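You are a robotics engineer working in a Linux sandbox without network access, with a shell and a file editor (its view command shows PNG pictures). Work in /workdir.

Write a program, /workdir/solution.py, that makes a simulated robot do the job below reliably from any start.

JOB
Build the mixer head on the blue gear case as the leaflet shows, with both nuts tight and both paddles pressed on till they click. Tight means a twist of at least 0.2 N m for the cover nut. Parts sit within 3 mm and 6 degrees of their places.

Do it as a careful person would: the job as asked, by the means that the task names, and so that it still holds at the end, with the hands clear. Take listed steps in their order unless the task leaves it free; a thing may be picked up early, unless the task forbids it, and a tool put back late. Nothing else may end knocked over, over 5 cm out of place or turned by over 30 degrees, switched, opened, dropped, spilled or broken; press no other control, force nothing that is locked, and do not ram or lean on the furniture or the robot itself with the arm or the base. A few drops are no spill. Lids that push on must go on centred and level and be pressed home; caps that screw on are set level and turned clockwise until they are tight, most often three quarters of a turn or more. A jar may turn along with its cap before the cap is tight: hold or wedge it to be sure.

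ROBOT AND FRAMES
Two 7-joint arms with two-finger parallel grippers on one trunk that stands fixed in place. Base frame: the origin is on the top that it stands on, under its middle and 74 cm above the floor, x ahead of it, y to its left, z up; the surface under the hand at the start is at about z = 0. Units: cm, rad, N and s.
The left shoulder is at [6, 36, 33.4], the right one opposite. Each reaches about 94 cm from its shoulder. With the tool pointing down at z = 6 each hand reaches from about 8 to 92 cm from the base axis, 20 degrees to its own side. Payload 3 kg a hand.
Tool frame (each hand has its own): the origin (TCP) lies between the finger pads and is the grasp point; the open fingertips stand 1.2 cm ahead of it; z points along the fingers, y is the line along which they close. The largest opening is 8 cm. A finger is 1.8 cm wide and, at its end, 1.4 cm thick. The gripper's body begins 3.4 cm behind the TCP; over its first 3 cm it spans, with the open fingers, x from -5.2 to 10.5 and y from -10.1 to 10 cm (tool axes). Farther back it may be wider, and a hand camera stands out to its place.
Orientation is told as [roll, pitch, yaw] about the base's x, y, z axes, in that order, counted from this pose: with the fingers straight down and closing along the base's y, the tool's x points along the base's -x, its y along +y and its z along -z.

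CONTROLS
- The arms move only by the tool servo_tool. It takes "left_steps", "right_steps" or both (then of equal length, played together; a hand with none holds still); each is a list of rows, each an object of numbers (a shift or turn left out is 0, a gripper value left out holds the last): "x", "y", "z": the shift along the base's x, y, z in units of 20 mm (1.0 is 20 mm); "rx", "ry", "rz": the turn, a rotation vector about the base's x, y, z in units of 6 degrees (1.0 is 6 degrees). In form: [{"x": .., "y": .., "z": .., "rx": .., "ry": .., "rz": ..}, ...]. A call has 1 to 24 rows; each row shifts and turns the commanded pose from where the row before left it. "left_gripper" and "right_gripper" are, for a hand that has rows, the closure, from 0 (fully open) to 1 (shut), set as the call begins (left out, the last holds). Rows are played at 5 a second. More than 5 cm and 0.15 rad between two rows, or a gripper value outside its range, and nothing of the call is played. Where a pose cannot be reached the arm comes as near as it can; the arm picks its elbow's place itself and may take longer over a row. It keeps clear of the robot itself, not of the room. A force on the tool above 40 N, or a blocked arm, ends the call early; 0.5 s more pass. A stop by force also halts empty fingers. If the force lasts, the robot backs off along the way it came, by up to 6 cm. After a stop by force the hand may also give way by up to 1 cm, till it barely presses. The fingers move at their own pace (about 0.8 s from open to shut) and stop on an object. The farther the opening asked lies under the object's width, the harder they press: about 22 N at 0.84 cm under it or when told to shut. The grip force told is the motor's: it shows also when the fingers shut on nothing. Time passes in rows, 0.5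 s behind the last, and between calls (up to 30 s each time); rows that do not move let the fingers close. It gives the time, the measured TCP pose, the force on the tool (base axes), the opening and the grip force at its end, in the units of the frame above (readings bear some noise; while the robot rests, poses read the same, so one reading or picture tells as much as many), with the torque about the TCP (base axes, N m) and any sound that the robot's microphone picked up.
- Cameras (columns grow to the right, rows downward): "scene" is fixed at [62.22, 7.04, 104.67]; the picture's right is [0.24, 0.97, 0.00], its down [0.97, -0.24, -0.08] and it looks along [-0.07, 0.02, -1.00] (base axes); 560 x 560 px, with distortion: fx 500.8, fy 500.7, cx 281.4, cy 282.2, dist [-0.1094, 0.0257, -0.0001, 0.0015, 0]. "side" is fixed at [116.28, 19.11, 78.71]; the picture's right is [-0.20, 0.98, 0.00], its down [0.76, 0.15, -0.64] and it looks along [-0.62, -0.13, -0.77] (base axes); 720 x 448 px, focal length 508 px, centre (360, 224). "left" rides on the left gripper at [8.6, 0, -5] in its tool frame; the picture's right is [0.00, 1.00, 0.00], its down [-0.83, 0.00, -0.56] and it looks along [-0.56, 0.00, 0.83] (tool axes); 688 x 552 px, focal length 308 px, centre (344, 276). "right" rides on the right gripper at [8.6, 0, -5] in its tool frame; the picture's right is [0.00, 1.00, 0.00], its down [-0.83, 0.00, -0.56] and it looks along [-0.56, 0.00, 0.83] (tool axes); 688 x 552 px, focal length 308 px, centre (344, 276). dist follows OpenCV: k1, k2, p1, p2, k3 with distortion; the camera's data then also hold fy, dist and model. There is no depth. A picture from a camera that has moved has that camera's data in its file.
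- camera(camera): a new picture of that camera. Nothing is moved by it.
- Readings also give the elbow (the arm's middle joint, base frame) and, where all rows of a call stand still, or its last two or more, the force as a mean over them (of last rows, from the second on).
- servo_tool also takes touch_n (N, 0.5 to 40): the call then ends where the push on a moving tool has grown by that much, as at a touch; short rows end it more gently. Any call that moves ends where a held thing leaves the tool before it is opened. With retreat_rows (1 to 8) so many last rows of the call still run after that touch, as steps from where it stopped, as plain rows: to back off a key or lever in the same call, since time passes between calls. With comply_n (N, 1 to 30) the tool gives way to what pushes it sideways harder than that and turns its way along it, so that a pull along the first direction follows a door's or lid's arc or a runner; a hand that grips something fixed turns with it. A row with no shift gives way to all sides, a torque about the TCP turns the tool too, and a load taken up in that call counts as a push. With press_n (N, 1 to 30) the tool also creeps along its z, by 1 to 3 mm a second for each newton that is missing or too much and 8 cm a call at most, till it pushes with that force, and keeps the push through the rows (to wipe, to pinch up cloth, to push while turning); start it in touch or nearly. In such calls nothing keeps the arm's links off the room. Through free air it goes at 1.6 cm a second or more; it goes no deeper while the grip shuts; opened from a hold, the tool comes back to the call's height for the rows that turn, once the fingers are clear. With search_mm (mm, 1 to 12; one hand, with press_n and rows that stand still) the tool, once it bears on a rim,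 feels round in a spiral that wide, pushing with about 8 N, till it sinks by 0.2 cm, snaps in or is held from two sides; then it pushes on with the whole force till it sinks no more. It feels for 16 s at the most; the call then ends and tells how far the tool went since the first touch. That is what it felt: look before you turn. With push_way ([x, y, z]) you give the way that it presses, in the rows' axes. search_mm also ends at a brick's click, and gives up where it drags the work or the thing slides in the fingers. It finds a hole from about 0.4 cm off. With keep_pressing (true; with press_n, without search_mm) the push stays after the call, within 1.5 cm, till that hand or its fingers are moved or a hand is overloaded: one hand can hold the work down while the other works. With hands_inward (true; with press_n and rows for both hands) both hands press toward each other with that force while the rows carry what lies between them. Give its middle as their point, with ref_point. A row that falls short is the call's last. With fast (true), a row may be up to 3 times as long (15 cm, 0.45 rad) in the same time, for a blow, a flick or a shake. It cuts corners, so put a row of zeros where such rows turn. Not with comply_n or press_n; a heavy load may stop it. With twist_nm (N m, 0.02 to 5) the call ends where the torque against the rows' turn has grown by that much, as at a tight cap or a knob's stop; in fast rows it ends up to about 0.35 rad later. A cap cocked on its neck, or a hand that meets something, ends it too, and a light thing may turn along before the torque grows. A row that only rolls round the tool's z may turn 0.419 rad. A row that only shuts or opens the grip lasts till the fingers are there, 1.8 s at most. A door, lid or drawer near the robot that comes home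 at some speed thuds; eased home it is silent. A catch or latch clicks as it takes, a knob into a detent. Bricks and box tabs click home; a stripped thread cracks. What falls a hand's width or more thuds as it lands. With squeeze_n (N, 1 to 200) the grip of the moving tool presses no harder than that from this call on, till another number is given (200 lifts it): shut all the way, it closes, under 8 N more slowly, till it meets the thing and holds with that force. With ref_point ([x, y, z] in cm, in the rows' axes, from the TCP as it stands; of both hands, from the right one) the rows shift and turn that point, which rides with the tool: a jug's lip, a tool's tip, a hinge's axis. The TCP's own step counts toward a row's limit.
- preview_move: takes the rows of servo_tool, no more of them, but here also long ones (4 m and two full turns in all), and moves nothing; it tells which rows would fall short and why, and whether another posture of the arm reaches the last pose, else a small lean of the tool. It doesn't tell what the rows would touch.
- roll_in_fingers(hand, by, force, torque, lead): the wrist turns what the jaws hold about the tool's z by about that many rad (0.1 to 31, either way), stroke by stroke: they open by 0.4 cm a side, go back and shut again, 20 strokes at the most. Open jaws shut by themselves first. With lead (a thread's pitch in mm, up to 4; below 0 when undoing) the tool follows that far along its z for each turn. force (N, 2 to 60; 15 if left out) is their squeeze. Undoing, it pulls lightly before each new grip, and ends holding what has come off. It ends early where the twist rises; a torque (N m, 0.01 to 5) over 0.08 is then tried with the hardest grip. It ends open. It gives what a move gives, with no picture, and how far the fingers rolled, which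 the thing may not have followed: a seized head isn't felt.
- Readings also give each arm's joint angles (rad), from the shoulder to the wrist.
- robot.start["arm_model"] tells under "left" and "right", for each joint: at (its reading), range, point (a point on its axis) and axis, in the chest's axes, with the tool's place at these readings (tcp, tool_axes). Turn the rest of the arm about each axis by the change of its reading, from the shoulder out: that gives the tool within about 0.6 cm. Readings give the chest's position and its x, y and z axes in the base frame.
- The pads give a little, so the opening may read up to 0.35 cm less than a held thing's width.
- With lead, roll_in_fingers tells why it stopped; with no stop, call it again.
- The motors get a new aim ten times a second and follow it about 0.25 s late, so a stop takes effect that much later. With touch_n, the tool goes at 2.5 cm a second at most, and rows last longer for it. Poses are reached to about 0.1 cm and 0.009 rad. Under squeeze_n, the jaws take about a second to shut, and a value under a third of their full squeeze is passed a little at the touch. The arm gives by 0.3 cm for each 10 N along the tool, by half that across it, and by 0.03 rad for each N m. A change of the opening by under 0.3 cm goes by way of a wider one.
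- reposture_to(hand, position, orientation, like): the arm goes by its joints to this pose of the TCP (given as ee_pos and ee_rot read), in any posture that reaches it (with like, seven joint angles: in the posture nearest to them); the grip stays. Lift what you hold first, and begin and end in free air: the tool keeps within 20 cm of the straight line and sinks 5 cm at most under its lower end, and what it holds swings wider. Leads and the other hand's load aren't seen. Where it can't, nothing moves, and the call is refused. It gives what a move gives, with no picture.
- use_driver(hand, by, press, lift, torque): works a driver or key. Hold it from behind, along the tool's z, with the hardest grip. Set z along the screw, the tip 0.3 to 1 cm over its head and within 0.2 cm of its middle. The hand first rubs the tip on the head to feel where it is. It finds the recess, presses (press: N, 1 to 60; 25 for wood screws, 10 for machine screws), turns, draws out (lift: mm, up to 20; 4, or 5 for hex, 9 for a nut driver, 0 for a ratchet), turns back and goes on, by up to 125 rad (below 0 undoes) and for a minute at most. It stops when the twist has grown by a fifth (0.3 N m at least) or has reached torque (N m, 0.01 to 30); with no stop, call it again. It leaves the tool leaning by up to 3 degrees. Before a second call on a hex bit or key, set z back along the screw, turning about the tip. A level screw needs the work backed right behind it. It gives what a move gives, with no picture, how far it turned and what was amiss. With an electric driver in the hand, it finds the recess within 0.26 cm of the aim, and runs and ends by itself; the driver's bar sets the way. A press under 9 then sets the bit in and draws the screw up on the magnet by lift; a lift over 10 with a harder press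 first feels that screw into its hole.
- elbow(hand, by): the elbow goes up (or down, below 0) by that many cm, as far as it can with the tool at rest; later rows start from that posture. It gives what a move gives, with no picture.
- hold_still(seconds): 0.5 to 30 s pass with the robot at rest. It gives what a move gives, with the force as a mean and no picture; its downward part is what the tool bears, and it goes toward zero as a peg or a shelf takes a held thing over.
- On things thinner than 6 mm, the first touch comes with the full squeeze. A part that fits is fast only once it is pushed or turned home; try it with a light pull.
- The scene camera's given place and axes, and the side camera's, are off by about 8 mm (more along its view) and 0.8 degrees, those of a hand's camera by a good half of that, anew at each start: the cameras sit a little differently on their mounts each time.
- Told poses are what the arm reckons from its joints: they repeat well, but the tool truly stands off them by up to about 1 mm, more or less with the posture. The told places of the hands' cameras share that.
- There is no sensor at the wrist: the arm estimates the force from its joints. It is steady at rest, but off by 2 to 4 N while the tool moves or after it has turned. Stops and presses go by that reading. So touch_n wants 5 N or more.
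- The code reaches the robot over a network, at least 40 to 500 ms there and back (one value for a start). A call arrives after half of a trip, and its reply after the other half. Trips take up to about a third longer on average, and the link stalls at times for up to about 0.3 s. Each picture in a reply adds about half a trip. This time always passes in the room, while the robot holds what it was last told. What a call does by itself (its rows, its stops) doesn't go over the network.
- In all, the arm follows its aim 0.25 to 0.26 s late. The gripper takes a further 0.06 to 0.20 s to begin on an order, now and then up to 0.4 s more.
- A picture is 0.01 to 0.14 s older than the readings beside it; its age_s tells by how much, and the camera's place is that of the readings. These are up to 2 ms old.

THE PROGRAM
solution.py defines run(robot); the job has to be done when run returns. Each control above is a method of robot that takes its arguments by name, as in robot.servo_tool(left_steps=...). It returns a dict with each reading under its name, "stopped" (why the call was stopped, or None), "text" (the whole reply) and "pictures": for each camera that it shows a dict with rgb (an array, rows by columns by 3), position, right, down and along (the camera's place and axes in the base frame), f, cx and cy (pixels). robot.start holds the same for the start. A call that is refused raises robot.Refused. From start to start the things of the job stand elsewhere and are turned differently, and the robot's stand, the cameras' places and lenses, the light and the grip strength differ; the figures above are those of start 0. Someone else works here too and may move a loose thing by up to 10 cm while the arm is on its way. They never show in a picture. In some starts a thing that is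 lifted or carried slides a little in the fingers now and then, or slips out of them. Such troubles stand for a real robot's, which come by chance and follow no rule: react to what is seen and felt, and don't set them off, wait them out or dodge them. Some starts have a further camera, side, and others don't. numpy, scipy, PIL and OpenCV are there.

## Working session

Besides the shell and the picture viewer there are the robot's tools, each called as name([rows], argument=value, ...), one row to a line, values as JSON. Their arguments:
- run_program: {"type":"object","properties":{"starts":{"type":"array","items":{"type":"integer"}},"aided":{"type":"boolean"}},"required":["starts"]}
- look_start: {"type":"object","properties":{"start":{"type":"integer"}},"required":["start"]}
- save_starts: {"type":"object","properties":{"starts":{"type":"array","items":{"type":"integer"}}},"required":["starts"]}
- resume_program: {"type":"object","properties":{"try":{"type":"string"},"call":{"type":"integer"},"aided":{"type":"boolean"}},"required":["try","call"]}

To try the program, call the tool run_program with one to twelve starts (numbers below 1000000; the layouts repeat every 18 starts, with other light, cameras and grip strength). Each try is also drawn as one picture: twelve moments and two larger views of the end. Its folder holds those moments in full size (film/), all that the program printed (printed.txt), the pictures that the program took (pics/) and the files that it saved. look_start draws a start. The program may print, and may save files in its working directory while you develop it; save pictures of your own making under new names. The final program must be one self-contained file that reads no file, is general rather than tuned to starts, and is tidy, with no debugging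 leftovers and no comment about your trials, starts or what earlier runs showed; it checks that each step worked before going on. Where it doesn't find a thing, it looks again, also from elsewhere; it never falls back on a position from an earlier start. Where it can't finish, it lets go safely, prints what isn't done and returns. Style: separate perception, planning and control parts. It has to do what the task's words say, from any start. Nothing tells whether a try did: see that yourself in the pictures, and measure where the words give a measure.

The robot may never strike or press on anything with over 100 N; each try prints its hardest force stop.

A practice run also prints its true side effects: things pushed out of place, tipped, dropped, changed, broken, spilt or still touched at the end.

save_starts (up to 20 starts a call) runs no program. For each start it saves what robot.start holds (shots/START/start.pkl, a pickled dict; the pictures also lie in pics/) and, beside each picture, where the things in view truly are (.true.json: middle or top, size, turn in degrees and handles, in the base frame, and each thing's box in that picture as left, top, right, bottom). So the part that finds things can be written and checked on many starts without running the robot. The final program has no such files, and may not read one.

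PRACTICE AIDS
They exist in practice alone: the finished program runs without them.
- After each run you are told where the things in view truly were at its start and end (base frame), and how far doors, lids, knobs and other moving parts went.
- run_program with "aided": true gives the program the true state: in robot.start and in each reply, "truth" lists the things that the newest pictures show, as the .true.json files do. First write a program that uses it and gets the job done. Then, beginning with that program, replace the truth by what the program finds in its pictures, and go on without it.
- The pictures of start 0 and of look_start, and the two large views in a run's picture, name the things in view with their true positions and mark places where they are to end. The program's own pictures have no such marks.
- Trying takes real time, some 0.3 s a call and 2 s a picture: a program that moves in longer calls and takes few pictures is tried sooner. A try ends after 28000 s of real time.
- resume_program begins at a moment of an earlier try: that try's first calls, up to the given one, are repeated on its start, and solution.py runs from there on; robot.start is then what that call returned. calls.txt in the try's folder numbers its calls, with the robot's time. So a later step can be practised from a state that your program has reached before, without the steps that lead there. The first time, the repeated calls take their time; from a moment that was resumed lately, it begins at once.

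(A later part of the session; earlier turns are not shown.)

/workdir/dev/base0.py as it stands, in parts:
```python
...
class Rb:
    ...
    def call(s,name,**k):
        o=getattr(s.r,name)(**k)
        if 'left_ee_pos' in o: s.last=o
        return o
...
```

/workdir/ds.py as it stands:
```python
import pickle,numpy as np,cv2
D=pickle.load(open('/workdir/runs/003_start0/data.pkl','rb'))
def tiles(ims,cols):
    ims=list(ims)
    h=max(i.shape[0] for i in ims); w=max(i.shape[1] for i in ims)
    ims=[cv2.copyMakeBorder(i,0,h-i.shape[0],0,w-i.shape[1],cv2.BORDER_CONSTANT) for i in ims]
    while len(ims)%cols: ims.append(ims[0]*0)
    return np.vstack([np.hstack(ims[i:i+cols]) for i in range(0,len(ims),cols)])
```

View /workdir/v/a.png

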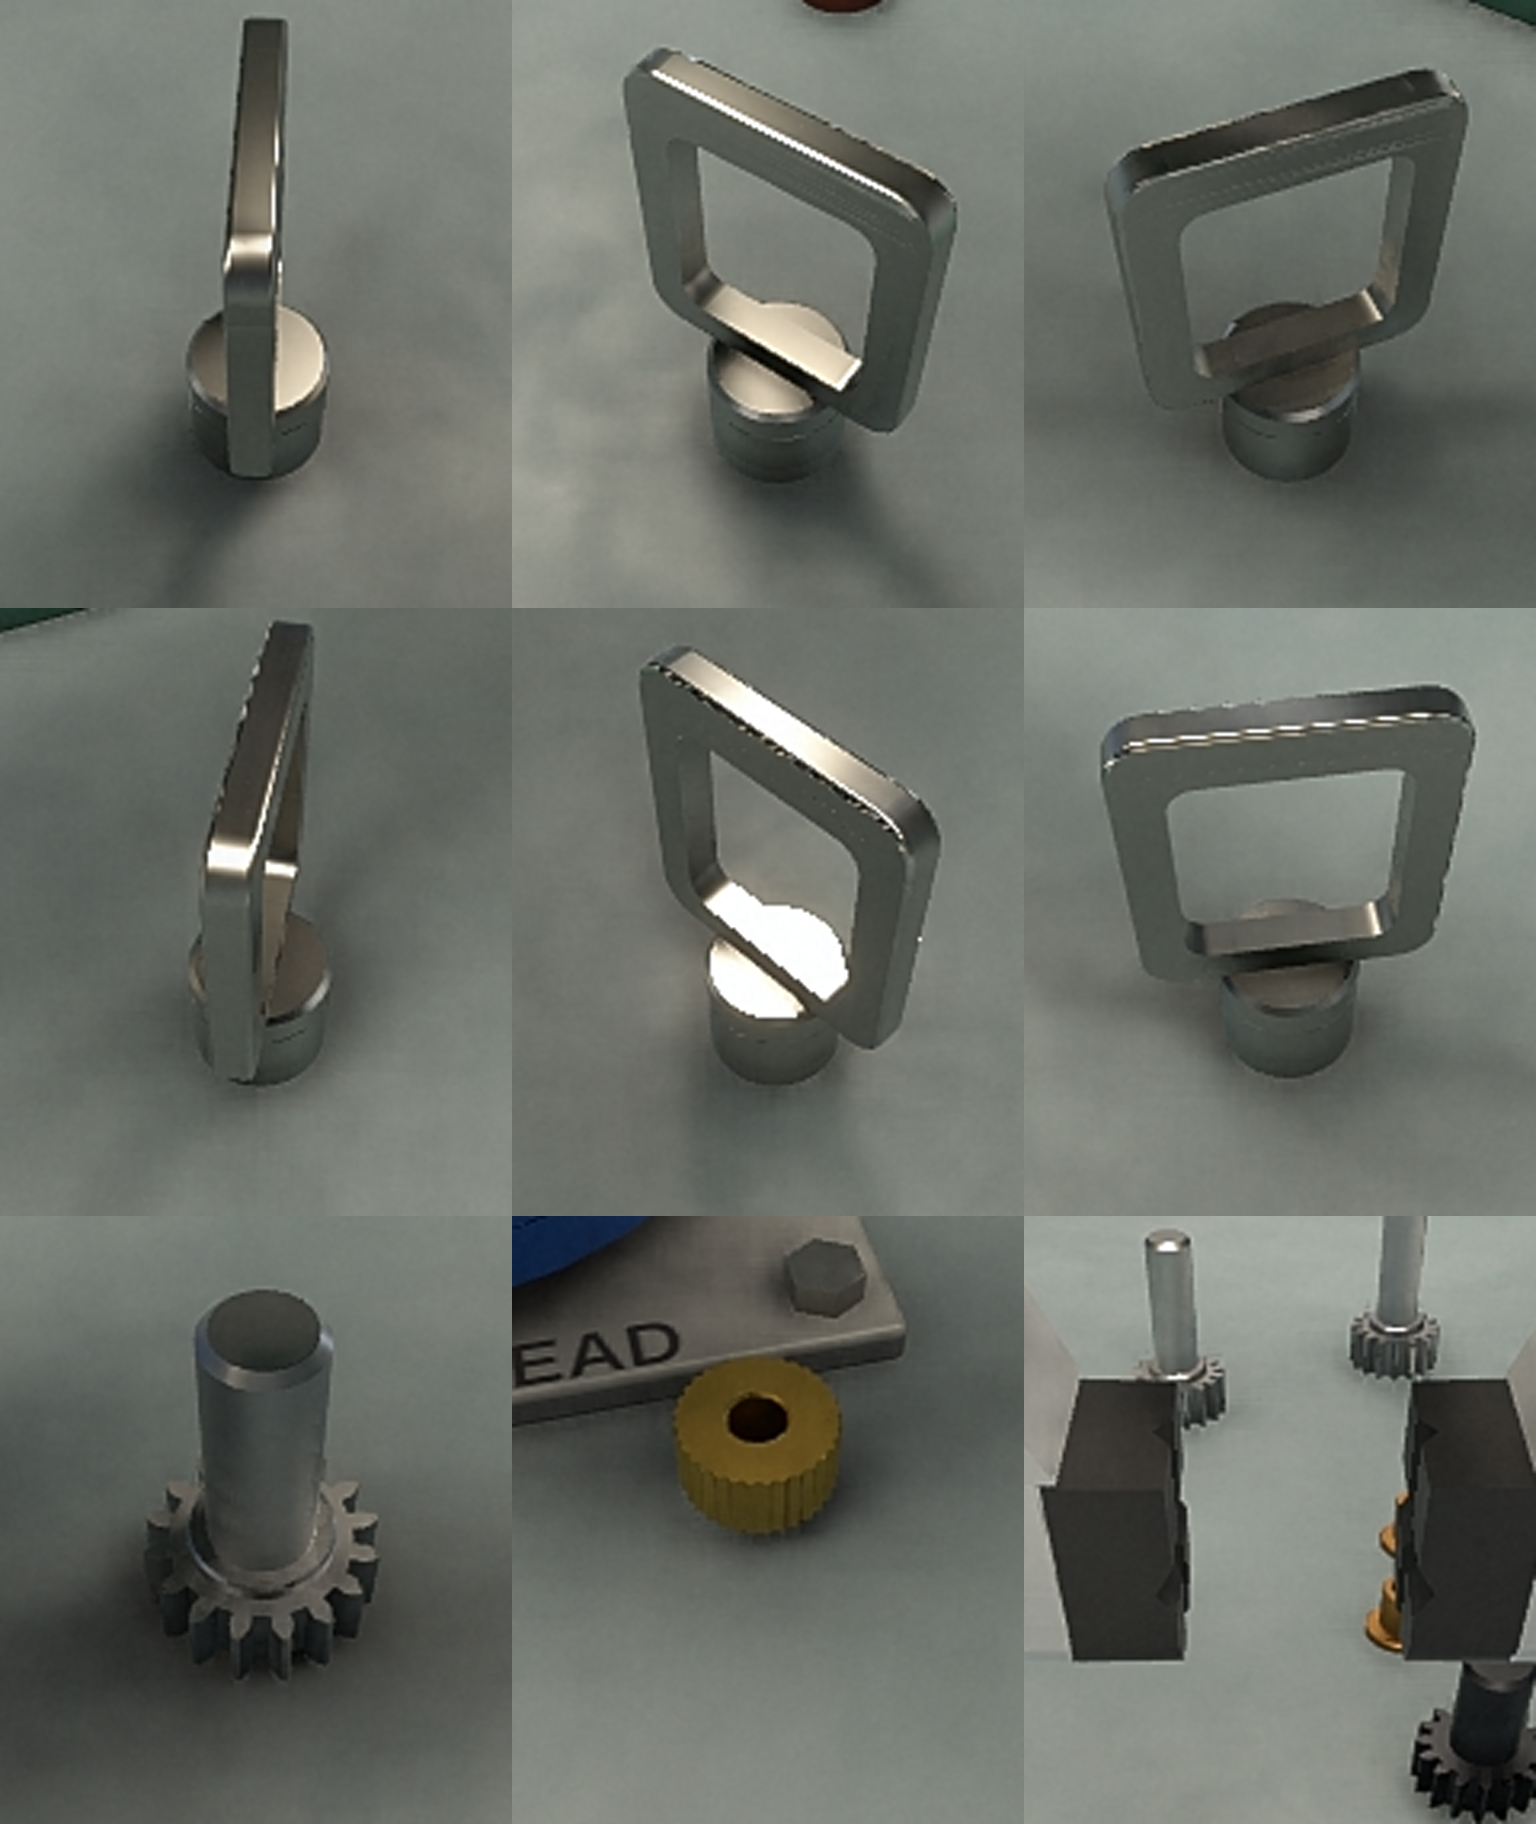

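```bash
mkdir -p /workdir/src; cd /workdir/src; cat > 00_head.py <<'E'
"""Builds the mixer head on the blue gear case, in the order of the leaflet.

The file has five parts: geometry and part models, perception, planning, control, and the job itself.
Lengths are in cm, angles in rad, forces in N. A pose is a 4 x 4 matrix in the base frame unless said otherwise.
"""
import itertools
from dataclasses import dataclass, field, replace
from functools import cached_property

import cv2
import numpy as np
from scipy.spatial import cKDTree
from scipy.spatial.transform import Rotation

E
cat > 10_geometry.py <<'E'

# ======================================================================================================================
# Geometry
# ======================================================================================================================

X, Y, Z = np.eye(3)
TURN = 2 * np.pi


def norm(v):
    return np.linalg.norm(v, axis=-1)


def unit(v):
    v = np.asarray(v, float)
    return v / np.maximum(norm(v), 1e-12)[..., None]


def wrap(angle, period=TURN):
    return (angle + period / 2) % period - period / 2


def rotation(vector):
    return cv2.Rodrigues(np.asarray(vector, float))[0]


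def rotation_vector(matrix):
    return Rotation.from_matrix(matrix[..., :3, :3]).as_rotvec()


def make_pose(position=(0, 0, 0), axes=np.eye(3)):
    pose = np.eye(4)
    pose[:3, :3], pose[:3, 3] = axes, position
    return pose


def upright(x, y, z=0.0, yaw=0.0):
    return make_pose((x, y, z), rotation(yaw * Z))


def inverse(pose):
    return make_pose(-pose[:3, :3].T @ pose[:3, 3], pose[:3, :3].T)


def apply(pose, points):
    return np.asarray(points, float) @ pose[:3, :3].T + pose[:3, 3]


def moved(pose, shift=(0, 0, 0), turn=(0, 0, 0), about=None):
    """The pose turned about a point (its own origin if none is given) and then shifted."""
    about = pose[:3, 3] if about is None else np.asarray(about, float)
    turning = rotation(turn)
    return make_pose(about + turning @ (pose[:3, 3] - about) + shift, turning @ pose[:3, :3])


def difference(start, end):
    """The shift and the rotation vector that lead from one pose to the other."""
    return end[:3, 3] - start[:3, 3], rotation_vector(end[:3, :3] @ start[:3, :3].T)


def yaw_of(pose):
    return np.arctan2(pose[1, 0], pose[0, 0])


def tilt_of(pose):
    return np.arccos(np.clip(pose[2, 2], -1, 1))


def heading(angle):
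    return np.stack([np.cos(angle), np.sin(angle), np.zeros_like(angle)], -1)


def grid(*axes):
    return np.stack(np.meshgrid(*axes, indexing="ij"), -1).reshape(-1, len(axes))


def along_line(a, b, spacing):
    count = max(1, int(norm(b - a) / spacing + 0.5))
    return a + np.outer((np.arange(count) + 0.5) / count, b - a)


class Section:
    """A flat figure, bounded by closed loops, that tells fast which points lie well inside it."""
    CELL = 0.02

    def __init__(self, loops):
        corners = np.vstack(loops)
        self.origin = corners.min(0) - 3 * self.CELL
        width, height = np.ceil((corners.max(0) - self.origin) / self.CELL).astype(int) + 4
        mask = np.zeros((height, width), np.uint8)
        cv2.fillPoly(mask, [np.round((loop - self.origin) / self.CELL).astype(np.int32) for loop in loops], 1)
        self.mask = cv2.erode(mask, np.ones((3, 3), np.uint8)).astype(bool)

    def contains(self, u, v):
        column = np.clip((u - self.origin[0]) / self.CELL + 0.5, 0, self.mask.shape[1] - 1).astype(np.int32)
        row = np.clip((v - self.origin[1]) / self.CELL + 0.5, 0, self.mask.shape[0] - 1).astype(np.int32)
        return self.mask[row, column]


class Lathe:
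    """A closed (radius, height) profile, swept about an upright axis through `at`."""

    def __init__(self, profile, at=(0, 0)):
        self.profile = np.array(profile, float)
        self.at = np.array([*at, 0.0])
        radius, heights = self.profile[:, 0].max(), self.profile[:, 1]
        self.box = self.at + np.array([[-radius, -radius, heights.min()], [radius, radius, heights.max()]])

    @cached_property
    def section(self):
        return Section([self.profile - np.outer(self.profile[:, 0] == 0, (0.1, 0))])

    def contains(self, points):
        return self.section.contains(np.hypot(points[..., 0] - self.at[0], points[..., 1] - self.at[1]), points[..., 2])

    def edges(self, eye, spacing):
        """Yields points and tangents of the circles at the profile's corners and of the outline seen from the eye."""
        for (r, z), (r_next, z_next) in zip(self.profile, np.roll(self.profile, -1, 0)):
            if r == 0:
                continue
            angles = np.linspace(0, TURN, max(8, int(TURN * r / spacing)), endpoint=False)
            yield self.at + r * heading(angles) + z * Z, heading(angles + TURN / 4)
            if r_next == 0 or abs(z_next - z) < max(0.1, spacing / 2):
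                continue
            x, y, height = eye - self.at
            cosine = (r + (r_next - r) * (height - z) / (z_next - z)) / max(np.hypot(x, y), 1e-6)
            for side in (-1, 1) if abs(cosine) < 1 else ():
                out = heading(np.arctan2(y, x) + side * np.arccos(cosine))
                a, b = self.at + r * out + z * Z, self.at + r_next * out + z_next * Z
                yield along_line(a, b, spacing), unit(b - a)


class Prism:
    """A flat figure drawn out between two levels. The columns of `axes` are its two axes and its normal."""

    def __init__(self, loops, low, high, axes=np.eye(3)):
        self.loops = [np.array(loop, float) for loop in loops]
        self.low, self.high, self.axes = low, high, np.array(axes, float)
        corners = np.vstack(self.loops)
        self.box = np.sort(np.array([[*corners.min(0), low], [*corners.max(0), high]]) @ self.axes.T, 0)

    @cached_property
    def section(self):
        return Section(self.loops)

    def contains(self, points):
        u, v, level = np.moveaxis(points @ self.axes, -1, 0)
        return (level > self.low + 0.02) & (level < self.high - 0.02) & self.section.contains(u, v)

    def edges(self, eye, spacing):
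        """Yields points and tangents of both end faces, of the sharp corners and of the outline seen from the eye."""
        for loop in self.loops:
            sides = np.roll(loop, -1, 0) - loop
            ways, ends = unit(sides), np.cumsum(norm(sides))
            steps = along_line(np.zeros(1), ends[-1:], spacing)[:, 0]
            side = np.searchsorted(ends, steps)
            flat = loop[side] + sides[side] - ways[side] * (ends[side] - steps)[:, None]
            for level in (self.low, self.high):
                yield flat @ self.axes.T[:2] + level * self.axes[:, 2], ways[side] @ self.axes.T[:2]
            sight = (eye @ self.axes)[:2] - loop
            facing = ways[:, 0] * sight[:, 1] > ways[:, 1] * sight[:, 0]
            sharp = np.sum(ways * np.roll(ways, 1, 0), 1) < 0.3
            levels = along_line(self.low * self.axes[:, 2], self.high * self.axes[:, 2], spacing)
            corners = loop[sharp | (facing != np.roll(facing, 1))] @ self.axes.T[:2]
            yield (corners[:, None] + levels).reshape(-1, 3), self.axes[:, 2]


class Shape:
    """A rigid thing, made up of lathed and drawn-out solids."""

    def __init__(self, *solids):
        self.solids = solids
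        self.box = np.array([np.min([s.box[0] for s in solids], 0), np.max([s.box[1] for s in solids], 0)])
        self.middle = self.box.mean(0)
        self.height = self.box[1, 2]

    def contains(self, points):
        return np.any([solid.contains(points) for solid in self.solids], 0)

    def edges(self, eye, spacing):
        pieces = [piece for solid in self.solids for piece in solid.edges(eye, spacing)]
        return np.vstack([p for p, _ in pieces]), np.vstack([np.broadcast_to(t, p.shape) for p, t in pieces])

    def hides(self, points, eye):
        """For each point, whether this shape lies between it and the eye."""
        hidden = np.zeros(len(points), bool)
        rays = unit(eye - points) + 1e-9
        for solid in self.solids:
            crossings = (solid.box[:, None] - points) / rays
            enter = np.maximum(crossings.min(0).max(1), 0.05)
            leave = np.minimum(crossings.max(0).min(1), norm(eye - points))
            hit = np.flatnonzero((leave > enter) & ~hidden)
            if len(hit):
                lengths = leave[hit] - enter[hit]
                steps = np.linspace(0.03, 1, int(np.clip(lengths.max() / 0.12, 6, 40))) ** 1.5
                depths = enter[hit, None] + lengths[:, None] * steps
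                hidden[hit] = solid.contains(points[hit, None] + depths[..., None] * rays[hit, None]).any(1)
        return hidden

    def visible_edges(self, eye, spacing):
        points, tangents = self.edges(eye, spacing)
        seen = ~self.hides(points, eye)
        return points[seen], tangents[seen]


def rectangle(x0, y0, x1, y1, rounding=0.0):
    centres = [(x1 - rounding, y1 - rounding), (x0 + rounding, y1 - rounding),
               (x0 + rounding, y0 + rounding), (x1 - rounding, y0 + rounding)]
    arc = np.linspace(0, TURN / 4, 5 if rounding else 1)
    return np.vstack([centre + rounding * heading(arc + i * TURN / 4)[:, :2] for i, centre in enumerate(centres)])


def toothed(count, flank):
    """The outline of a gear with a tooth on its x axis. The flank lists (radius, half width) from root to tip."""
    flank = np.array(flank)
    tooth = np.vstack([flank * (1, -1), flank[::-1]])
    return np.vstack([tooth @ rotation(i * TURN / count * Z)[:2, :2].T for i in range(count)])

E
cd /workdir; cat > dev/tri.py <<'E'
exec(open('/workdir/src/00_head.py').read()+open('/workdir/src/10_geometry.py').read())
import json
from scipy.optimize import least_squares
obs={'034':dict(pp=(372,137),pm=(374,350),sq=(373,218),sp=(160,158),sm=(587,156),cmp=(30,632),cmm=(721,625),w=(373,262)),
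'036':dict(pp=(217,220),pm=(475,297),sq=(341,241),sm=(407,54),sp=(238,364),cmm=(672,222),w=(343,286)),
'039':dict(pm=(289,293),pp=(545,214),sq=(421,236),sp=(353,50),sm=(539,356),cmp=(83,220),w=(421,280)),
'042':dict(pp=(377,142),pm=(379,449),sq=(378,289),sp=(123,277),sm=(634,276),cmp=(84,622),cmm=(678,621),cpp=(105,17),cpm=(647,16),w=(378,297))}
cams={}
for k in obs:
    j=json.load(open(f'/workdir/runs/002_start0/pics/{k}_left.json')); cams[k]=make_pose(j['position'],np.array([j['right'],j['down'],j['along']]).T)
def res(x):
    cx,cy,yaw,a,za,b,zb,zs,c,zc,zw=x[:11]
    P=dict(pp=(a,0,za),pm=(-a,0,za),sq=(0,0,zs),sp=(0,b,zb),sm=(0,-b,zb),cmp=(-c,c,zc),cmm=(-c,-c,zc),cpp=(c,c,zc),cpm=(c,-c,zc),w=(0,0,zw))
    r=[]
    for k,o in obs.items():
        T=inverse(cams[k]@make_pose(x[11:14],rotation(x[14:17])))@upright(cx,cy,0,yaw)
        for n,(u,v) in o.items():
            p=apply(T,P[n]); r+=[p[0]/p[2]*307.7+344-(514-(u+.5)/2.2),p[1]/p[2]*307.7+276-(410-(v+.5)/2.2)]
    return np.r_[r,x[11:14]/.5*.5,x[14:]/.008*.5]
s=least_squares(res,np.r_[58,-2,0,3.2,3,4.2,5,3.5,7.5,.8,2,np.zeros(6)])
print(s.x.round(3),np.std(s.fun))
E
python3 dev/tri.py
```

```text
[ 5.9028e+01 -1.9750e+00 -2.0000e-03  2.9750e+00  4.1140e+00  4.0750e+00
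  6.4020e+00  4.6260e+00  7.3390e+00  1.7000e-01  3.0210e+00  2.0900e-01
  7.6000e-02  1.8510e+00  7.0000e-03 -5.0000e-03  4.0000e-03] 1.7921276339071772
```

```bash
cd /workdir/src; cat > 30_edges.py <<'E'

# ======================================================================================================================
# Perception
# ======================================================================================================================

@dataclass
class Outline:
    """The visible edges of a shape in one view: points and tangents on the shape, pixels and normals in the picture."""
    points: np.ndarray
    tangents: np.ndarray
    pixels: np.ndarray
    normals: np.ndarray


class View:
    """A picture, freed of distortion, with the pose of its camera."""
    DIRECTIONS = 8

    def __init__(self, picture):
        self.rgb = np.ascontiguousarray(picture["rgb"][..., :3])
        self.focal = np.array([picture["f"], picture.get("fy", picture["f"])], float)
        self.centre = np.array([picture["cx"], picture["cy"]]) - 0.5
        self.size = np.array(self.rgb.shape[1::-1])
        if np.any(picture.get("dist", 0)):
            matrix = np.array([[self.focal[0], 0, self.centre[0]], [0, self.focal[1], self.centre[1]], [0, 0, 1]])
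            self.rgb = cv2.undistort(self.rgb, matrix, np.asarray(picture["dist"], float))
        axes = np.column_stack([picture["right"], picture["down"], picture["along"]])
        self.told = self.pose = make_pose(picture["position"], Rotation.from_matrix(axes).as_matrix())
        self.covered = np.zeros(self.rgb.shape[:2], bool)
        self.tool = self.opening = None
        self._responses = {}

    @property
    def eye(self):
        return self.pose[:3, 3]

    @cached_property
    def tones(self):
        """The colours on a scale on which edges in the dark count about as much as edges in the light."""
        return cv2.GaussianBlur(20 * np.sqrt(self.rgb.astype(np.float32) + 8), (0, 0), 0.6)

    def gradients(self):
        return [cv2.Sobel(self.tones, cv2.CV_32F, dx, 1 - dx, scale=1 / 8) for dx in (1, 0)]

    @cached_property
    def faint(self):
        """The contrast of an edge that just stands out from the grain."""
        across, down = (g[::3, ::3] for g in self.gradients())
        return max(2.0, 2.8 * float(np.percentile(np.sqrt(np.mean(across ** 2 + down ** 2, -1)), 40)))

    def responses(self, slack):
        """For each edge direction, a map from 0 to 255 of how clearly such an edge passes within `slack` pixels."""
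        if slack and slack not in self._responses:
            kernel = cv2.getStructuringElement(cv2.MORPH_ELLIPSE, (2 * slack + 1,) * 2)
            self._responses[slack] = np.array([cv2.dilate(layer, kernel) for layer in self.responses(0)])
        elif slack not in self._responses:
            across, down = self.gradients()
            mean = np.full((1, 3), 1 / 3, np.float32)
            xx, xy, yy = (cv2.transform(m, mean) for m in (across * across, across * down, down * down))
            layers = []
            for c, s, _ in heading(np.arange(self.DIRECTIONS) * np.pi / self.DIRECTIONS).tolist():
                energy = np.maximum(c * c * xx + 2 * c * s * xy + s * s * yy, 0)
                layers.append(255 * energy / (energy + 4 * np.maximum(xx + yy - energy, 0) + self.faint ** 2))
            self._responses[0] = np.array(layers).astype(np.uint8)
        return self._responses[slack]

    def to_pixels(self, in_camera):
        return in_camera[..., :2] / np.maximum(in_camera[..., 2:], 0.1) * self.focal + self.centre

    def project(self, points):
        return self.to_pixels(apply(inverse(self.pose), points))

    def on_level(self, pixels, height):
        """Where the rays through these pixels meet the level plane at that height."""
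        flat = (np.asarray(pixels, float) - self.centre) / self.focal
        rays = flat @ self.pose[:3, :2].T + self.pose[:3, 2]
        return self.eye + rays * (height - self.eye[2]) / np.minimum(rays[..., 2:], -1e-3)

    def index(self, pixels):
        whole = np.clip(pixels + 0.5, 0, self.size - 1).astype(np.int32)
        return whole[..., 1], whole[..., 0]

    def shows(self, pixels):
        return np.all((pixels > 2) & (pixels < self.size - 3), -1) & ~self.covered[self.index(pixels)]

    def outline(self, shape, in_camera, spacing=2.0, screens=()):
        """The shape's edges, `spacing` pixels apart, that none of the (shape, pose) screens hide."""
        eye = inverse(in_camera)[:3, 3]
        points, tangents = shape.visible_edges(eye, spacing * norm(eye - shape.middle) / self.focal[0])
        pixels = self.to_pixels(apply(in_camera, points))
        seen = self.shows(pixels)
        for screen, pose in screens:
            to_screen = inverse(pose) @ self.pose
            seen[seen] = ~screen.hides(apply(to_screen @ in_camera, points[seen]), to_screen[:3, 3])
        points, tangents, pixels = points[seen], tangents[seen], pixels[seen]
        ways = unit(self.to_pixels(apply(in_camera, points + 0.01 * tangents)) - pixels)
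        return Outline(points, tangents, pixels, ways[:, ::-1] * (1, -1))

    def nearest_edges(self, outline, reach):
        """For each point of the outline, the offset along its normal of the likeliest edge, and how clear that is."""
        if not len(outline.pixels):
            return np.zeros(0), np.zeros(0)
        offsets = np.arange(-reach - 1, reach + 1.1, 0.5)
        taps = (outline.pixels[:, None, None] + offsets[:, None] * outline.normals[:, None, None]
                + np.array([-1, 0, 1])[:, None, None] * (outline.normals[:, ::-1] * (1, -1))[:, None, None])
        samples = cv2.remap(self.tones, taps.reshape(len(taps), -1, 2).astype(np.float32), None, cv2.INTER_LINEAR,
                            borderMode=cv2.BORDER_REPLICATE).reshape(*taps.shape[:3], 3)
        profile = samples.mean(1)
        across = np.mean((profile[:, 2:] - profile[:, :-2]) ** 2, -1)
        sideways = np.mean((samples[:, 2, 2:-2] - samples[:, 0, 2:-2]) ** 2, -1) / 4
        before, here, after = np.sqrt([across[:, :-2], across[:, 1:-1], across[:, 2:]])
        clear = ((here > before) & (here >= after)) * here ** 2 / (here ** 2 + 4 * sideways + self.faint ** 2)
        merit = clear * np.sqrt(here) * np.exp(-(offsets[2:-2] / reach) ** 2 * 1.5)
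        best = np.arange(len(merit)), merit.argmax(1)
        bend = np.maximum(2 * here[best] - before[best] - after[best], 1e-6)
        return offsets[2:-2][best[1]] + np.clip(0.25 * (after[best] - before[best]) / bend, -0.5, 0.5), clear[best]


def adjust(terms, doubts, reaches, start=None):
    """Finds the parameters that lay model edges on picture edges.

    Each term is (view, shape, function from the parameters to the shape's pose in that camera, screens). The doubts
    tell how far from zero each parameter is expected to lie; the reaches, how far edges are sought in each round.
    """
    doubts = np.asarray(doubts, float)
    free = np.flatnonzero(doubts)
    values = np.zeros(len(doubts)) if start is None else np.array(start, float)
    for reach in reaches:
        slopes, offsets, clarity = [], [], []
        for view, shape, pose_of, screens in terms:
            outline = view.outline(shape, pose_of(values), 2.0 if reach < 3 else 3.5, screens)
            found = view.nearest_edges(outline, reach)
            nudged = [view.to_pixels(apply(pose_of(values + 1e-5 * step), outline.points))
                      for step in np.eye(len(values))[free]]
            slopes.append(np.sum((np.array(nudged) - outline.pixels) * outline.normals, -1).T / 1e-5)
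            offsets.append(found[0])
            clarity.append(found[1])
        slopes, offsets, clarity = np.vstack(slopes), np.concatenate(offsets), np.concatenate(clarity)
        step = np.zeros(len(free))
        for scale in (0.6 * reach, 0.4 * reach, 0.3 * reach, 0.3 * reach):
            weights = 0.2 * clarity ** 2 / (1 + ((offsets - slopes @ step) / scale) ** 2) ** 2
            step = np.linalg.solve((slopes.T * weights) @ slopes + np.diag(doubts[free] ** -2),
                                   (slopes.T * weights) @ offsets - values[free] / doubts[free] ** 2)
        values[free] += step
    return values


def refine(shape, pose, views, doubts, reaches=(5, 3, 2, 1.5, 1.5), screens=(), frame=None):
    """Improves a pose by shifts along and turns about the axes of `frame` (the base's, at the shape, by default)."""
    frame = make_pose(pose[:3, 3]) if frame is None else frame
    in_frame = inverse(frame) @ pose

    def placer(before):
        return lambda values: before @ make_pose(values[:3], rotation(values[3:])) @ in_frame

    terms = [(view, shape, placer(inverse(view.pose) @ frame), screens) for view in views]
    return placer(frame)(adjust(terms, doubts, reaches))


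def support(shape, pose, views, screens=()):
    """The share of the shape's visible edges that the pictures bear out."""
    shares = [np.zeros(1)]
    for view in views:
        offsets, clarity = view.nearest_edges(view.outline(shape, inverse(view.pose) @ pose, 2.0, screens), 1.5)
        shares.append(clarity * np.exp(-0.5 * offsets ** 2))
    return float(np.concatenate(shares).mean())

E
cd /workdir; cat > dev/meas.py <<'E'
import sys; sys.path.insert(0,'/workdir')
exec(''.join(open('/workdir/src/'+f).read() for f in ('00_head.py','10_geometry.py','30_edges.py')))
from ds import *
np.set_printoptions(suppress=True,precision=3,linewidth=160)
V={}
for tag,h,p,rd in D:
    v=View(p); v.rd=rd; V.setdefault(tag,[]).append(v)
    if h=='left':
        v.tool=make_pose(rd['left_ee_pos'],Rotation.from_euler('xyz',rd['left_ee_rot']).as_matrix()@np.diag([-1.,1,-1]))
        if tag!='finger':
            v.covered[378:,:220]=True; v.covered[378:,465:]=True
def draw(v,items,s=4,pad=12,screens=()):
    os_=[v.outline(sh,inverse(v.pose)@T,1.5,screens) for sh,T in items]
    px=np.vstack([o.pixels for o in os_])
    lo=np.maximum(px.min(0).astype(int)-pad,0); hi=np.minimum(px.max(0).astype(int)+pad,v.size)
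    im=v.rgb[lo[1]:hi[1],lo[0]:hi[0],::-1]
    im=(255*(im/255.)**.7).astype(np.uint8)
    im=cv2.resize(im,None,fx=s,fy=s,interpolation=cv2.INTER_CUBIC)
    for p in px:
        q=((p-lo+.5)*s-.5).round().astype(int); im[q[1]:q[1]+1,q[0]:q[0]+1]=(0,0,255); cv2.circle(im,tuple(map(int,q)),1,(0,0,255),-1) if s>=5 else 0
    return im[::-1,::-1]
def fitdims(make,d0,pose,views,doubts,reaches=(6,4,3,2,2,1.5,1.5,1.5),sig=.3):
    d=np.array(d0,float); d0=d.copy()
    for reach in reaches:
        A=[];b=[];w=[]
        sh=make(d); alts=[make(d+1e-6*e) for e in np.eye(len(d))]
        for v in views:
            C=inverse(v.pose)@pose; eye=inverse(C)[:3,3]; sp=.0913
            P,Tn=sh.edges(eye,sp); px=v.to_pixels(apply(C,P)); ok=~sh.hides(P,eye)&v.shows(px)
            n=unit(v.to_pixels(apply(C,P+.01*Tn))-px)[:,::-1]*(1,-1)
            off,cl=v.nearest_edges(Outline(P[ok],Tn[ok],px[ok],n[ok]),reach)
            J=[]
            try:
                for a in alts: J.append(np.sum((v.to_pixels(apply(C,a.edges(eye,sp)[0]))-px)*n,1)[ok]/1e-6)
            except ValueError: continue
            for e in np.eye(6): J.append(np.sum((v.project(apply(moved(pose,e[:3]*1e-6,e[3:]*1e-6),P))-px)*n,1)[ok]/1e-6)
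            A.append(np.array(J).T);b.append(off);w.append(cl)
        A=np.vstack(A);b=np.concatenate(b);cl=np.concatenate(w); st=np.zeros(A.shape[1])
        s=np.r_[np.ones(len(d))*sig,np.maximum(doubts,1e-7)]
        for sc in (.6,.4,.3,.3):
            w=.2*cl**2/(1+((b-A@st)/(sc*reach))**2)**2
            st=np.linalg.solve((A.T*w)@A+np.diag(s**-2.),(A.T*w)@b-np.r_[(d-d0)/sig**2,np.zeros(6)])
        d+=st[:len(d)]; pose=moved(pose,st[-6:-3],st[-3:])
    print('dims',d,'pos',pose[:3,3],'yaw',np.degrees(yaw_of(pose)).round(1),'support',[round(support(make(d),pose,[v]),2) for v in views])
    return d,pose
def circle(x,y,r,n=48): return np.array([x,y])+r*heading(np.arange(n)*TURN/n)[:,:2]
def setmount(m):
    for k,vs in V.items():
        if k not in('hand','scene'):
            for v in vs: v.pose=v.told@make_pose(m[:3],rotation(m[3:6]))
E
cat > dev/m1.py <<'E'
exec(open('/workdir/dev/meas.py').read())
print(np.mean([inverse(v.tool)@v.told for v in V['case']+V['bush']+V['cover']],0).round(4).tolist())
ring=Shape(Lathe([(5.9,0),(6.6,0),(6.6,.8),(5.9,.8)]))
seal=Shape(Lathe([(.85,0),(1.25,0),(1.25,.9),(.85,.9)]))
cover=Shape(Lathe([(.9,0),(6.6,0),(6.6,.8),(1.35,.8),(1.35,2.2),(.9,2.2)]))
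shaft=Shape(Lathe([(0,1.3),(.8,1.3),(.8,5.35),(.65,5.5),(0,5.5)]))
items=[('ring',ring,(80.6,3.0)),('seal',seal,(36,8.5)),('cover',cover,(39.8,-3.3)),('planet',shaft,(77.1,25.8))]
terms=[]
for i,(k,sh,p) in enumerate(items):
    for v in V[k]:
        terms.append((v,sh,lambda x,v=v,p=p,i=i:inverse(v.told@make_pose(x[:3],rotation(x[3:6])))@upright(p[0]+x[6+3*i],p[1]+x[7+3*i],x[8+3*i]),()))
x=adjust(terms,[.5]*3+[.01]*3+[.06]*12,(16,16,12,10,8,6,4,3,2,2,1.5,1.5))
print(x); setmount(x); np.save('/workdir/dev/mount0.npy',x[:6])
cv2.imwrite('/workdir/v/a.png',tiles([draw(V[k][1],[(sh,upright(p[0]+x[6+3*i],p[1]+x[7+3*i],x[8+3*i]))],s) for (i,(k,sh,p)),s in zip(enumerate(items),(2,6,2,5))],2))
E
time python3 dev/m1.py
```

```text
[[-0.0012, -0.827, -0.5622, 8.6203], [1.0, -0.0009, -0.0008, 0.0146], [0.0002, -0.5622, 0.827, -5.1148], [0.0, 0.0, 0.0, 1.0]]
[ 0.152 -0.004  0.624 -0.006 -0.002  0.005  0.15  -0.051 -0.062  0.068 -0.029  0.03   0.114  0.025  0.025  0.128  0.     0.014]
real	0m1.297s
user	0m1.889s
sys	0m0.211s
```

View /workdir/v/a.png

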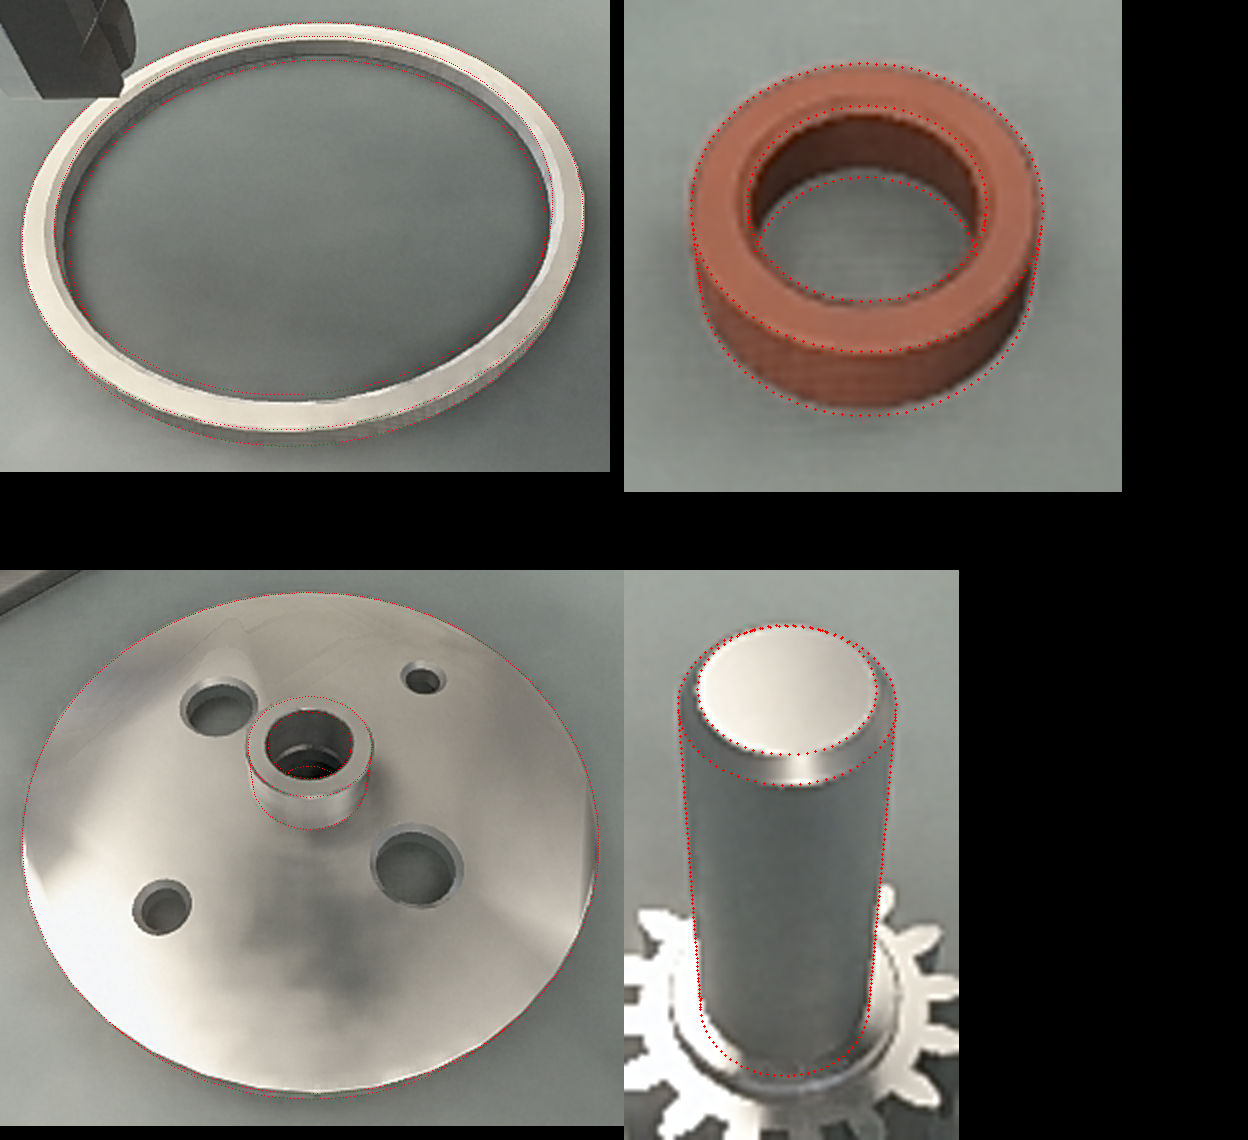

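```bash
cd /workdir; sed -i 's|return np.r_\[r,x\[11:14\]/.5\*.5,x\[14:\]/.008\*.5\]|return np.r_[r,(x[11:]-np.load("/workdir/dev/mount0.npy"))*1e4]|; s|^print(s.x|np.set_printoptions(suppress=True); print(s.x|' dev/tri.py; python3 dev/tri.py
cat > dev/m2.py <<'E'
exec(open('/workdir/dev/meas.py').read())
setmount(np.load('/workdir/dev/mount0.npy'))
def energy(views,c,rs,zs):
    E=np.zeros((len(zs),len(rs)))
    a=np.linspace(0,TURN,90,endpoint=False)
    for v in views:
        gx,gy=v.gradients()
        for i,z in enumerate(zs):
            P=np.array([c[0],c[1],z])+rs[:,None,None]*heading(a)
            px=v.project(P); n=unit(v.project(P+.01*heading(a+TURN/4))-px)[...,::-1]*(1,-1)
            f=lambda g:cv2.remap(g,px.astype(np.float32),None,cv2.INTER_LINEAR)
            g=norm(f(gx)*n[...,:1]+f(gy)*n[...,1:]); t=norm(-f(gx)*n[...,1:]+f(gy)*n[...,:1])
            E[i]+=(g*g/(g*g+9*t*t+300)).mean(1)
    return E
rs=np.arange(4.5,7.01,.02); zs=np.arange(0,5.5,.02)
E=energy(V['case'],(59.05,-1.98),rs,zs)
from scipy.ndimage import maximum_filter
for i,j in zip(*np.nonzero((E==maximum_filter(E,7))&(E>E.max()*.3))): print(round(rs[j],2),round(zs[i],2),round(E[i,j],2))
cv2.imwrite('/workdir/v/a.png',tiles([cv2.resize((E[::-1]/E.max()*255).astype(np.uint8)[...,None].repeat(3,2),None,fx=2,fy=2),cv2.resize(V['case'][-1].rgb[::-1,::-1,::-1][170:400,180:510],None,fx=3,fy=3,interpolation=cv2.INTER_CUBIC)],2))
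E
python3 dev/m2.py
```

```text
[59.101 -1.993 -0.003  3.196  4.389  4.394  6.804  4.925  7.812  0.278
  3.237  0.152 -0.004  0.624 -0.005 -0.002  0.005] 1.8891281280588563
5.54 3.0 3.42
6.62 3.3 3.17
5.8 3.96 4.05
6.58 4.18 5.68
5.5 4.22 5.66
5.94 4.7 5.17
5.5 5.0 8.77
5.88 5.02 7.31
```

View /workdir/v/a.png

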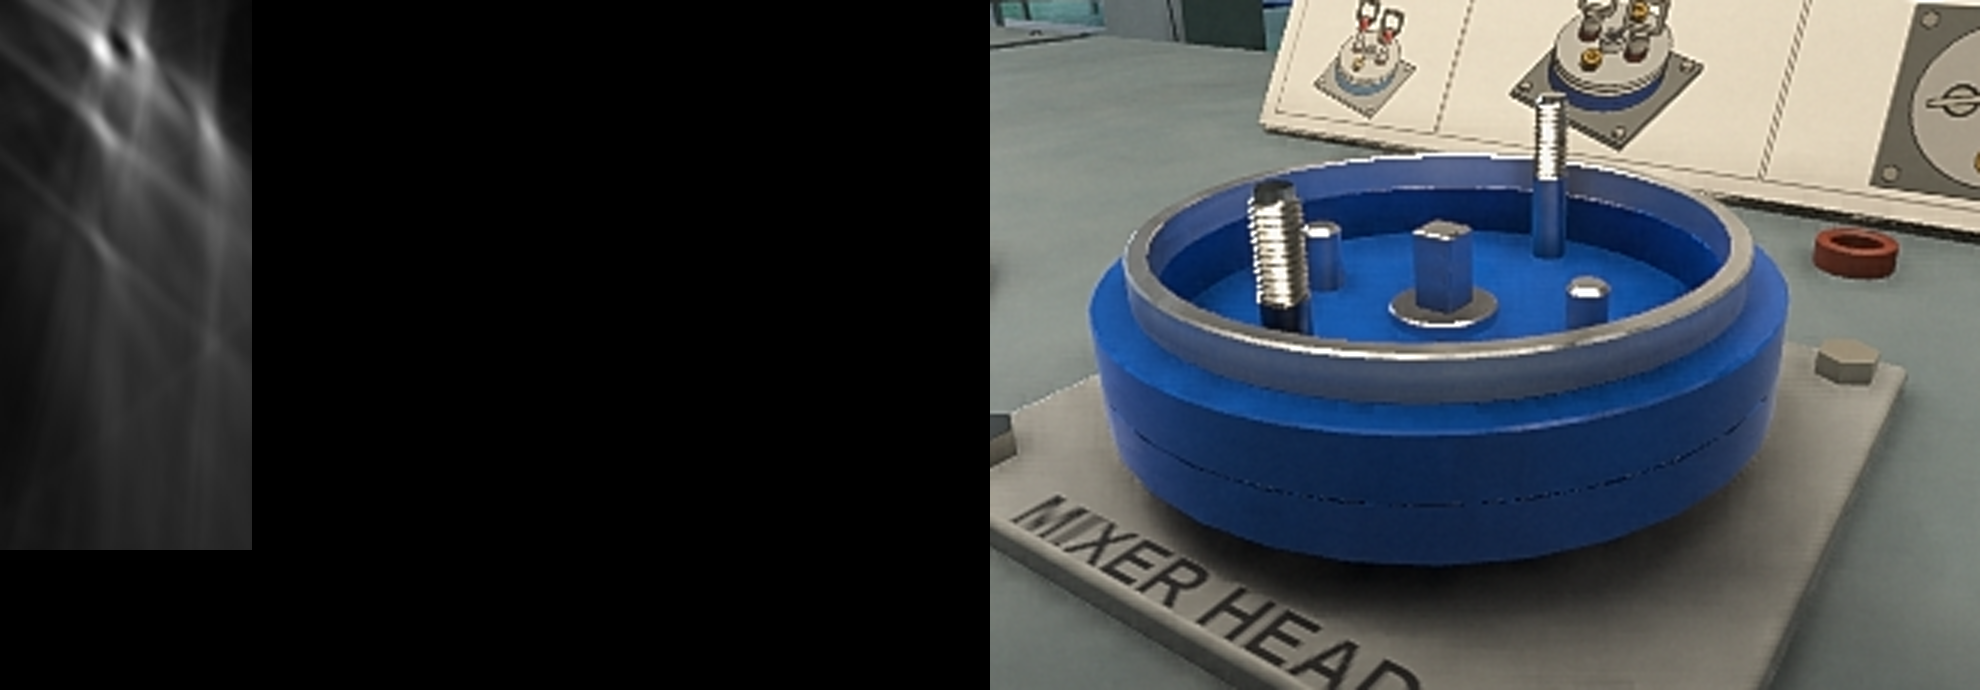

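```bash
cd /workdir; cat > dev/m3.py <<'E'
exec(open('/workdir/dev/meas.py').read())
m=np.load('/workdir/dev/mount0.npy'); setmount(m)
def case(d):
    R,zb,zs,ro,zc,rt,zt,ri,zf,a,rp,zp,b,rs,zst,q,zq,rw,zw,c,zpl=d
    return Shape(Lathe([(0,zb),(R,zb),(R,zs),(ro,zs),(ro,zc),(rt,zt),(ri,zt),(ri,zs),(ri,zf),(0,zf)]),
      *[Lathe([(0,zf),(rp,zf),(rp,zp-.08),(rp-.08,zp),(0,zp)],(s*a,0)) for s in(-1,1)],
      *[Lathe([(0,zf),(rs,zf),(rs,zst-.1),(rs-.1,zst),(0,zst)],(0,s*b)) for s in(-1,1)],
      Prism([rectangle(-q,-q,q,q)],zw,zq),Lathe([(0,zf),(rw,zf),(rw,zw),(0,zw)]),Prism([rectangle(-c,-c,c,c)],0,zpl))
d,T=fitdims(case,[6.6,1.8,4.2,5.97,4.88,5.86,5,5.5,3,3.2,.4,4.4,4.4,.4,6.8,.4,4.9,1.1,3.2,7.7,.6],upright(59.1,-1.99),V['case'],[.3,.3,0,0,0,.1],(4,3,2,2,1.5,1.5,1.5))
sh=case(d)
terms=[(v,sh,lambda x,v=v:inverse(v.told@make_pose(x[:3],rotation(x[3:6])))@moved(T,x[6:9],x[9:12]),()) for v in V['case']]
x=adjust(terms,[.5]*3+[.01]*3+[.3]*3+[.01]*3,(3,2,2,1.5,1.5),np.r_[m,np.zeros(6)]);print(x)
for v in V['case']:
    print(np.r_[difference(T,refine(sh,T,[v],[.3]*3+[.02]*3))]*[10,10,10,1e3,1e3,1e3])
ims=[draw(V['case'][2],[(sh,T)],2)]
def show(k,i,mk,d0,T,s,yaw=0):
    print(k); d,T=fitdims(mk,d0,T,V[k],[.3,.3,0,0,0,yaw]); ims.append(draw(V[k][i],[(mk(d),T)],s))
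show('ring',1,lambda d:Shape(Lathe([(d[0],0),(d[1],0),(d[1],d[2]),(d[3],d[2]),(d[0],d[4])])),[6,6.6,.8,6.12,.68],upright(80.75,2.95),2)
show('seal',1,lambda d:Shape(Lathe([(d[0],d[5]),(d[1],d[6]),(d[1],d[2]),(d[3],d[2]),(d[0],d[4])])),[.82,1.25,.9,.92,.8,.1,0],upright(36.07,8.47),5)
show('bush',1,lambda d:Shape(Lathe([(d[0],0),(d[1],0),(d[1],d[2]),(d[3],d[2]),(d[3],d[4]),(d[0],d[4])])),[.42,1.1,.2,.7,1.5],upright(63.1,18.4),6)
show('nut',1,lambda d:Shape(Lathe([(d[0],d[2]),(d[1],d[2]),(d[1],d[3]),(d[0],d[3])])),[.42,1.13,.5,1.8],upright(54.2,7.6),6)
def gear(d): return Prism([toothed(16,[(d[0],d[1]),(1.58,d[2]),(d[3],d[4])])],0,d[5])
show('planet',1,lambda d:Shape(gear(d),Lathe([(0,d[5]),(d[6],d[5]),(d[6],d[7]),(d[8],d[7]),(d[8],d[9]),(d[10],d[11]),(0,d[11])])),[1.35,.15,.14,1.77,.05,1.2,1.05,1.4,.8,5.35,.65,5.5],upright(77.23,25.8,0,np.radians(-145)),5,.2)
show('bush',1,lambda d:Shape(gear(d),Lathe([(0,d[5]),(d[6],d[5]),(d[6],d[7]),(d[8],d[9]),(0,d[9])])),[1.35,.15,.14,1.77,.05,1.2,.9,3.5,.75,3.65],upright(56.7,16.8,0,np.radians(18)),5,.2)
AX=np.column_stack([X,Z,Y])
show('paddle',1,lambda d:Shape(Lathe([(0,0),(d[0],0),(d[0],d[1]),(d[2],d[3]),(0,d[3])]),Prism([rectangle(-d[4],d[5],d[4],d[6],d[7]),rectangle(-d[8],d[9],d[8],d[10],d[11])],-d[12],d[12],AX)),[1.15,2.3,1.05,2.4,2.3,2.4,7.2,.6,1.6,3.1,6.5,.3,.25],upright(24.55,13.8,0,np.radians(-143)),4,.2)
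def cover(d):
    hs=[(s*d[5],0,d[6],d[7]) for s in (-1,1)]+[(0,s*d[8],d[9],d[10]) for s in (-1,1)]
    return Shape(Prism([circle(0,0,d[0],96)]+[circle(x,y,R) for x,y,r,R in hs]+[circle(0,0,d[4])],0,d[1]),*[Lathe([(r,0),(R+.05,0),(R,d[1]),(r,d[11])],(x,y)) for x,y,r,R in hs],Lathe([(d[4],d[1]),(d[2],d[1]),(d[2],d[3]),(d[4],d[3])]))
show('cover',1,cover,[6.6,.7,1.35,2.2,.95,3.2,.85,1,4.4,.45,.6,.55],upright(39.9,-3.28),2,.1)
cv2.imwrite('/workdir/v/a.png',tiles([ims[0],ims[-1]],2));cv2.imwrite('/workdir/v/b.png',tiles(ims[2:-1],3))
E
time python3 dev/m3.py
```

```text
dims [6.577 1.971 4.207 5.882 5.006 5.883 5.008 5.503 3.025 3.208 0.396 4.408 4.41  0.399 6.814 0.412 4.884 1.087 3.29  7.641 0.315] pos [59.083 -1.989  0.   ] yaw -0.0 support [0.7, 0.74, 0.66, 0.68, 0.71, 0.68, 0.66, 0.72, 0.77, 0.77, 0.63]
[ 0.165 -0.019  0.652 -0.006 -0.003  0.004 -0.01   0.013 -0.026  0.004  0.002 -0.001]
[-0.011  0.145  0.338  5.559  0.151 -0.649]
[ 0.022  0.31   0.06   5.499  0.186 -0.628]
[ 0.083  0.095 -0.285  3.495 -3.289 -0.731]
[ 0.102 -0.041 -0.131  0.419 -4.735  2.365]
[ 0.109  0.057 -0.126  1.742  0.916  0.812]
[ 0.151 -0.109  0.286  1.542  2.058 -1.142]
[-0.145 -0.343  0.192  1.404  4.145  0.627]
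[-0.392 -0.242  0.143 -0.354  1.364 -0.976]
[ 0.062 -0.109 -0.299 -1.739 -0.406  0.069]
[ 0.167  0.201 -0.232  6.986 -0.297 -0.245]
[ 0.108  0.133 -0.254  4.987  2.643  0.744]
ring
dims [5.974 6.598 0.751 6.135 0.614] pos [80.744  2.947  0.   ] yaw -0.0 support [0.79, 0.77, 0.78]
seal
dims [0.819 1.254 0.902 0.813 0.87  0.183 0.133] pos [36.065  8.473  0.   ] yaw 0.0 support [0.88, 0.87, 0.81, 0.85]
bush
dims [0.43  1.065 0.347 0.676 1.522] pos [63.049 18.346  0.   ] yaw 0.0 support [0.78, 0.85, 0.83, 0.76]
nut
dims [0.452 1.185 0.672 1.825] pos [54.223  7.614  0.   ] yaw -0.0 support [0.71, 0.71, 0.71, 0.69]
planet
dims [1.361 0.147 0.14  1.757 0.048 1.316 1.104 1.554 0.797 5.355 0.655 5.513] pos [77.232 25.8    0.   ] yaw -145.5 support [0.66, 0.68, 0.67, 0.69]
bush
dims [1.356 0.145 0.136 1.76  0.035 1.258 0.896 3.546 0.749 3.711] pos [56.658 16.82   0.   ] yaw 17.7 support [0.71, 0.72, 0.68, 0.51]
paddle
dims [1.126 2.104 1.051 2.272 2.281 2.268 7.255 0.533 1.597 2.876 6.469 0.389 0.286] pos [24.618 13.813  0.   ] yaw -143.2 support [0.74, 0.69, 0.76, 0.66, 0.69, 0.76]
cover
dims [6.575 0.868 1.377 2.269 0.967 3.199 0.859 1.008 4.41  0.457 0.605 0.709] pos [39.929 -3.262  0.   ] yaw -0.1 support [0.75, 0.78, 0.76, 0.75]
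real	0m9.241s
user	0m11.680s
sys	0m0.312s
```

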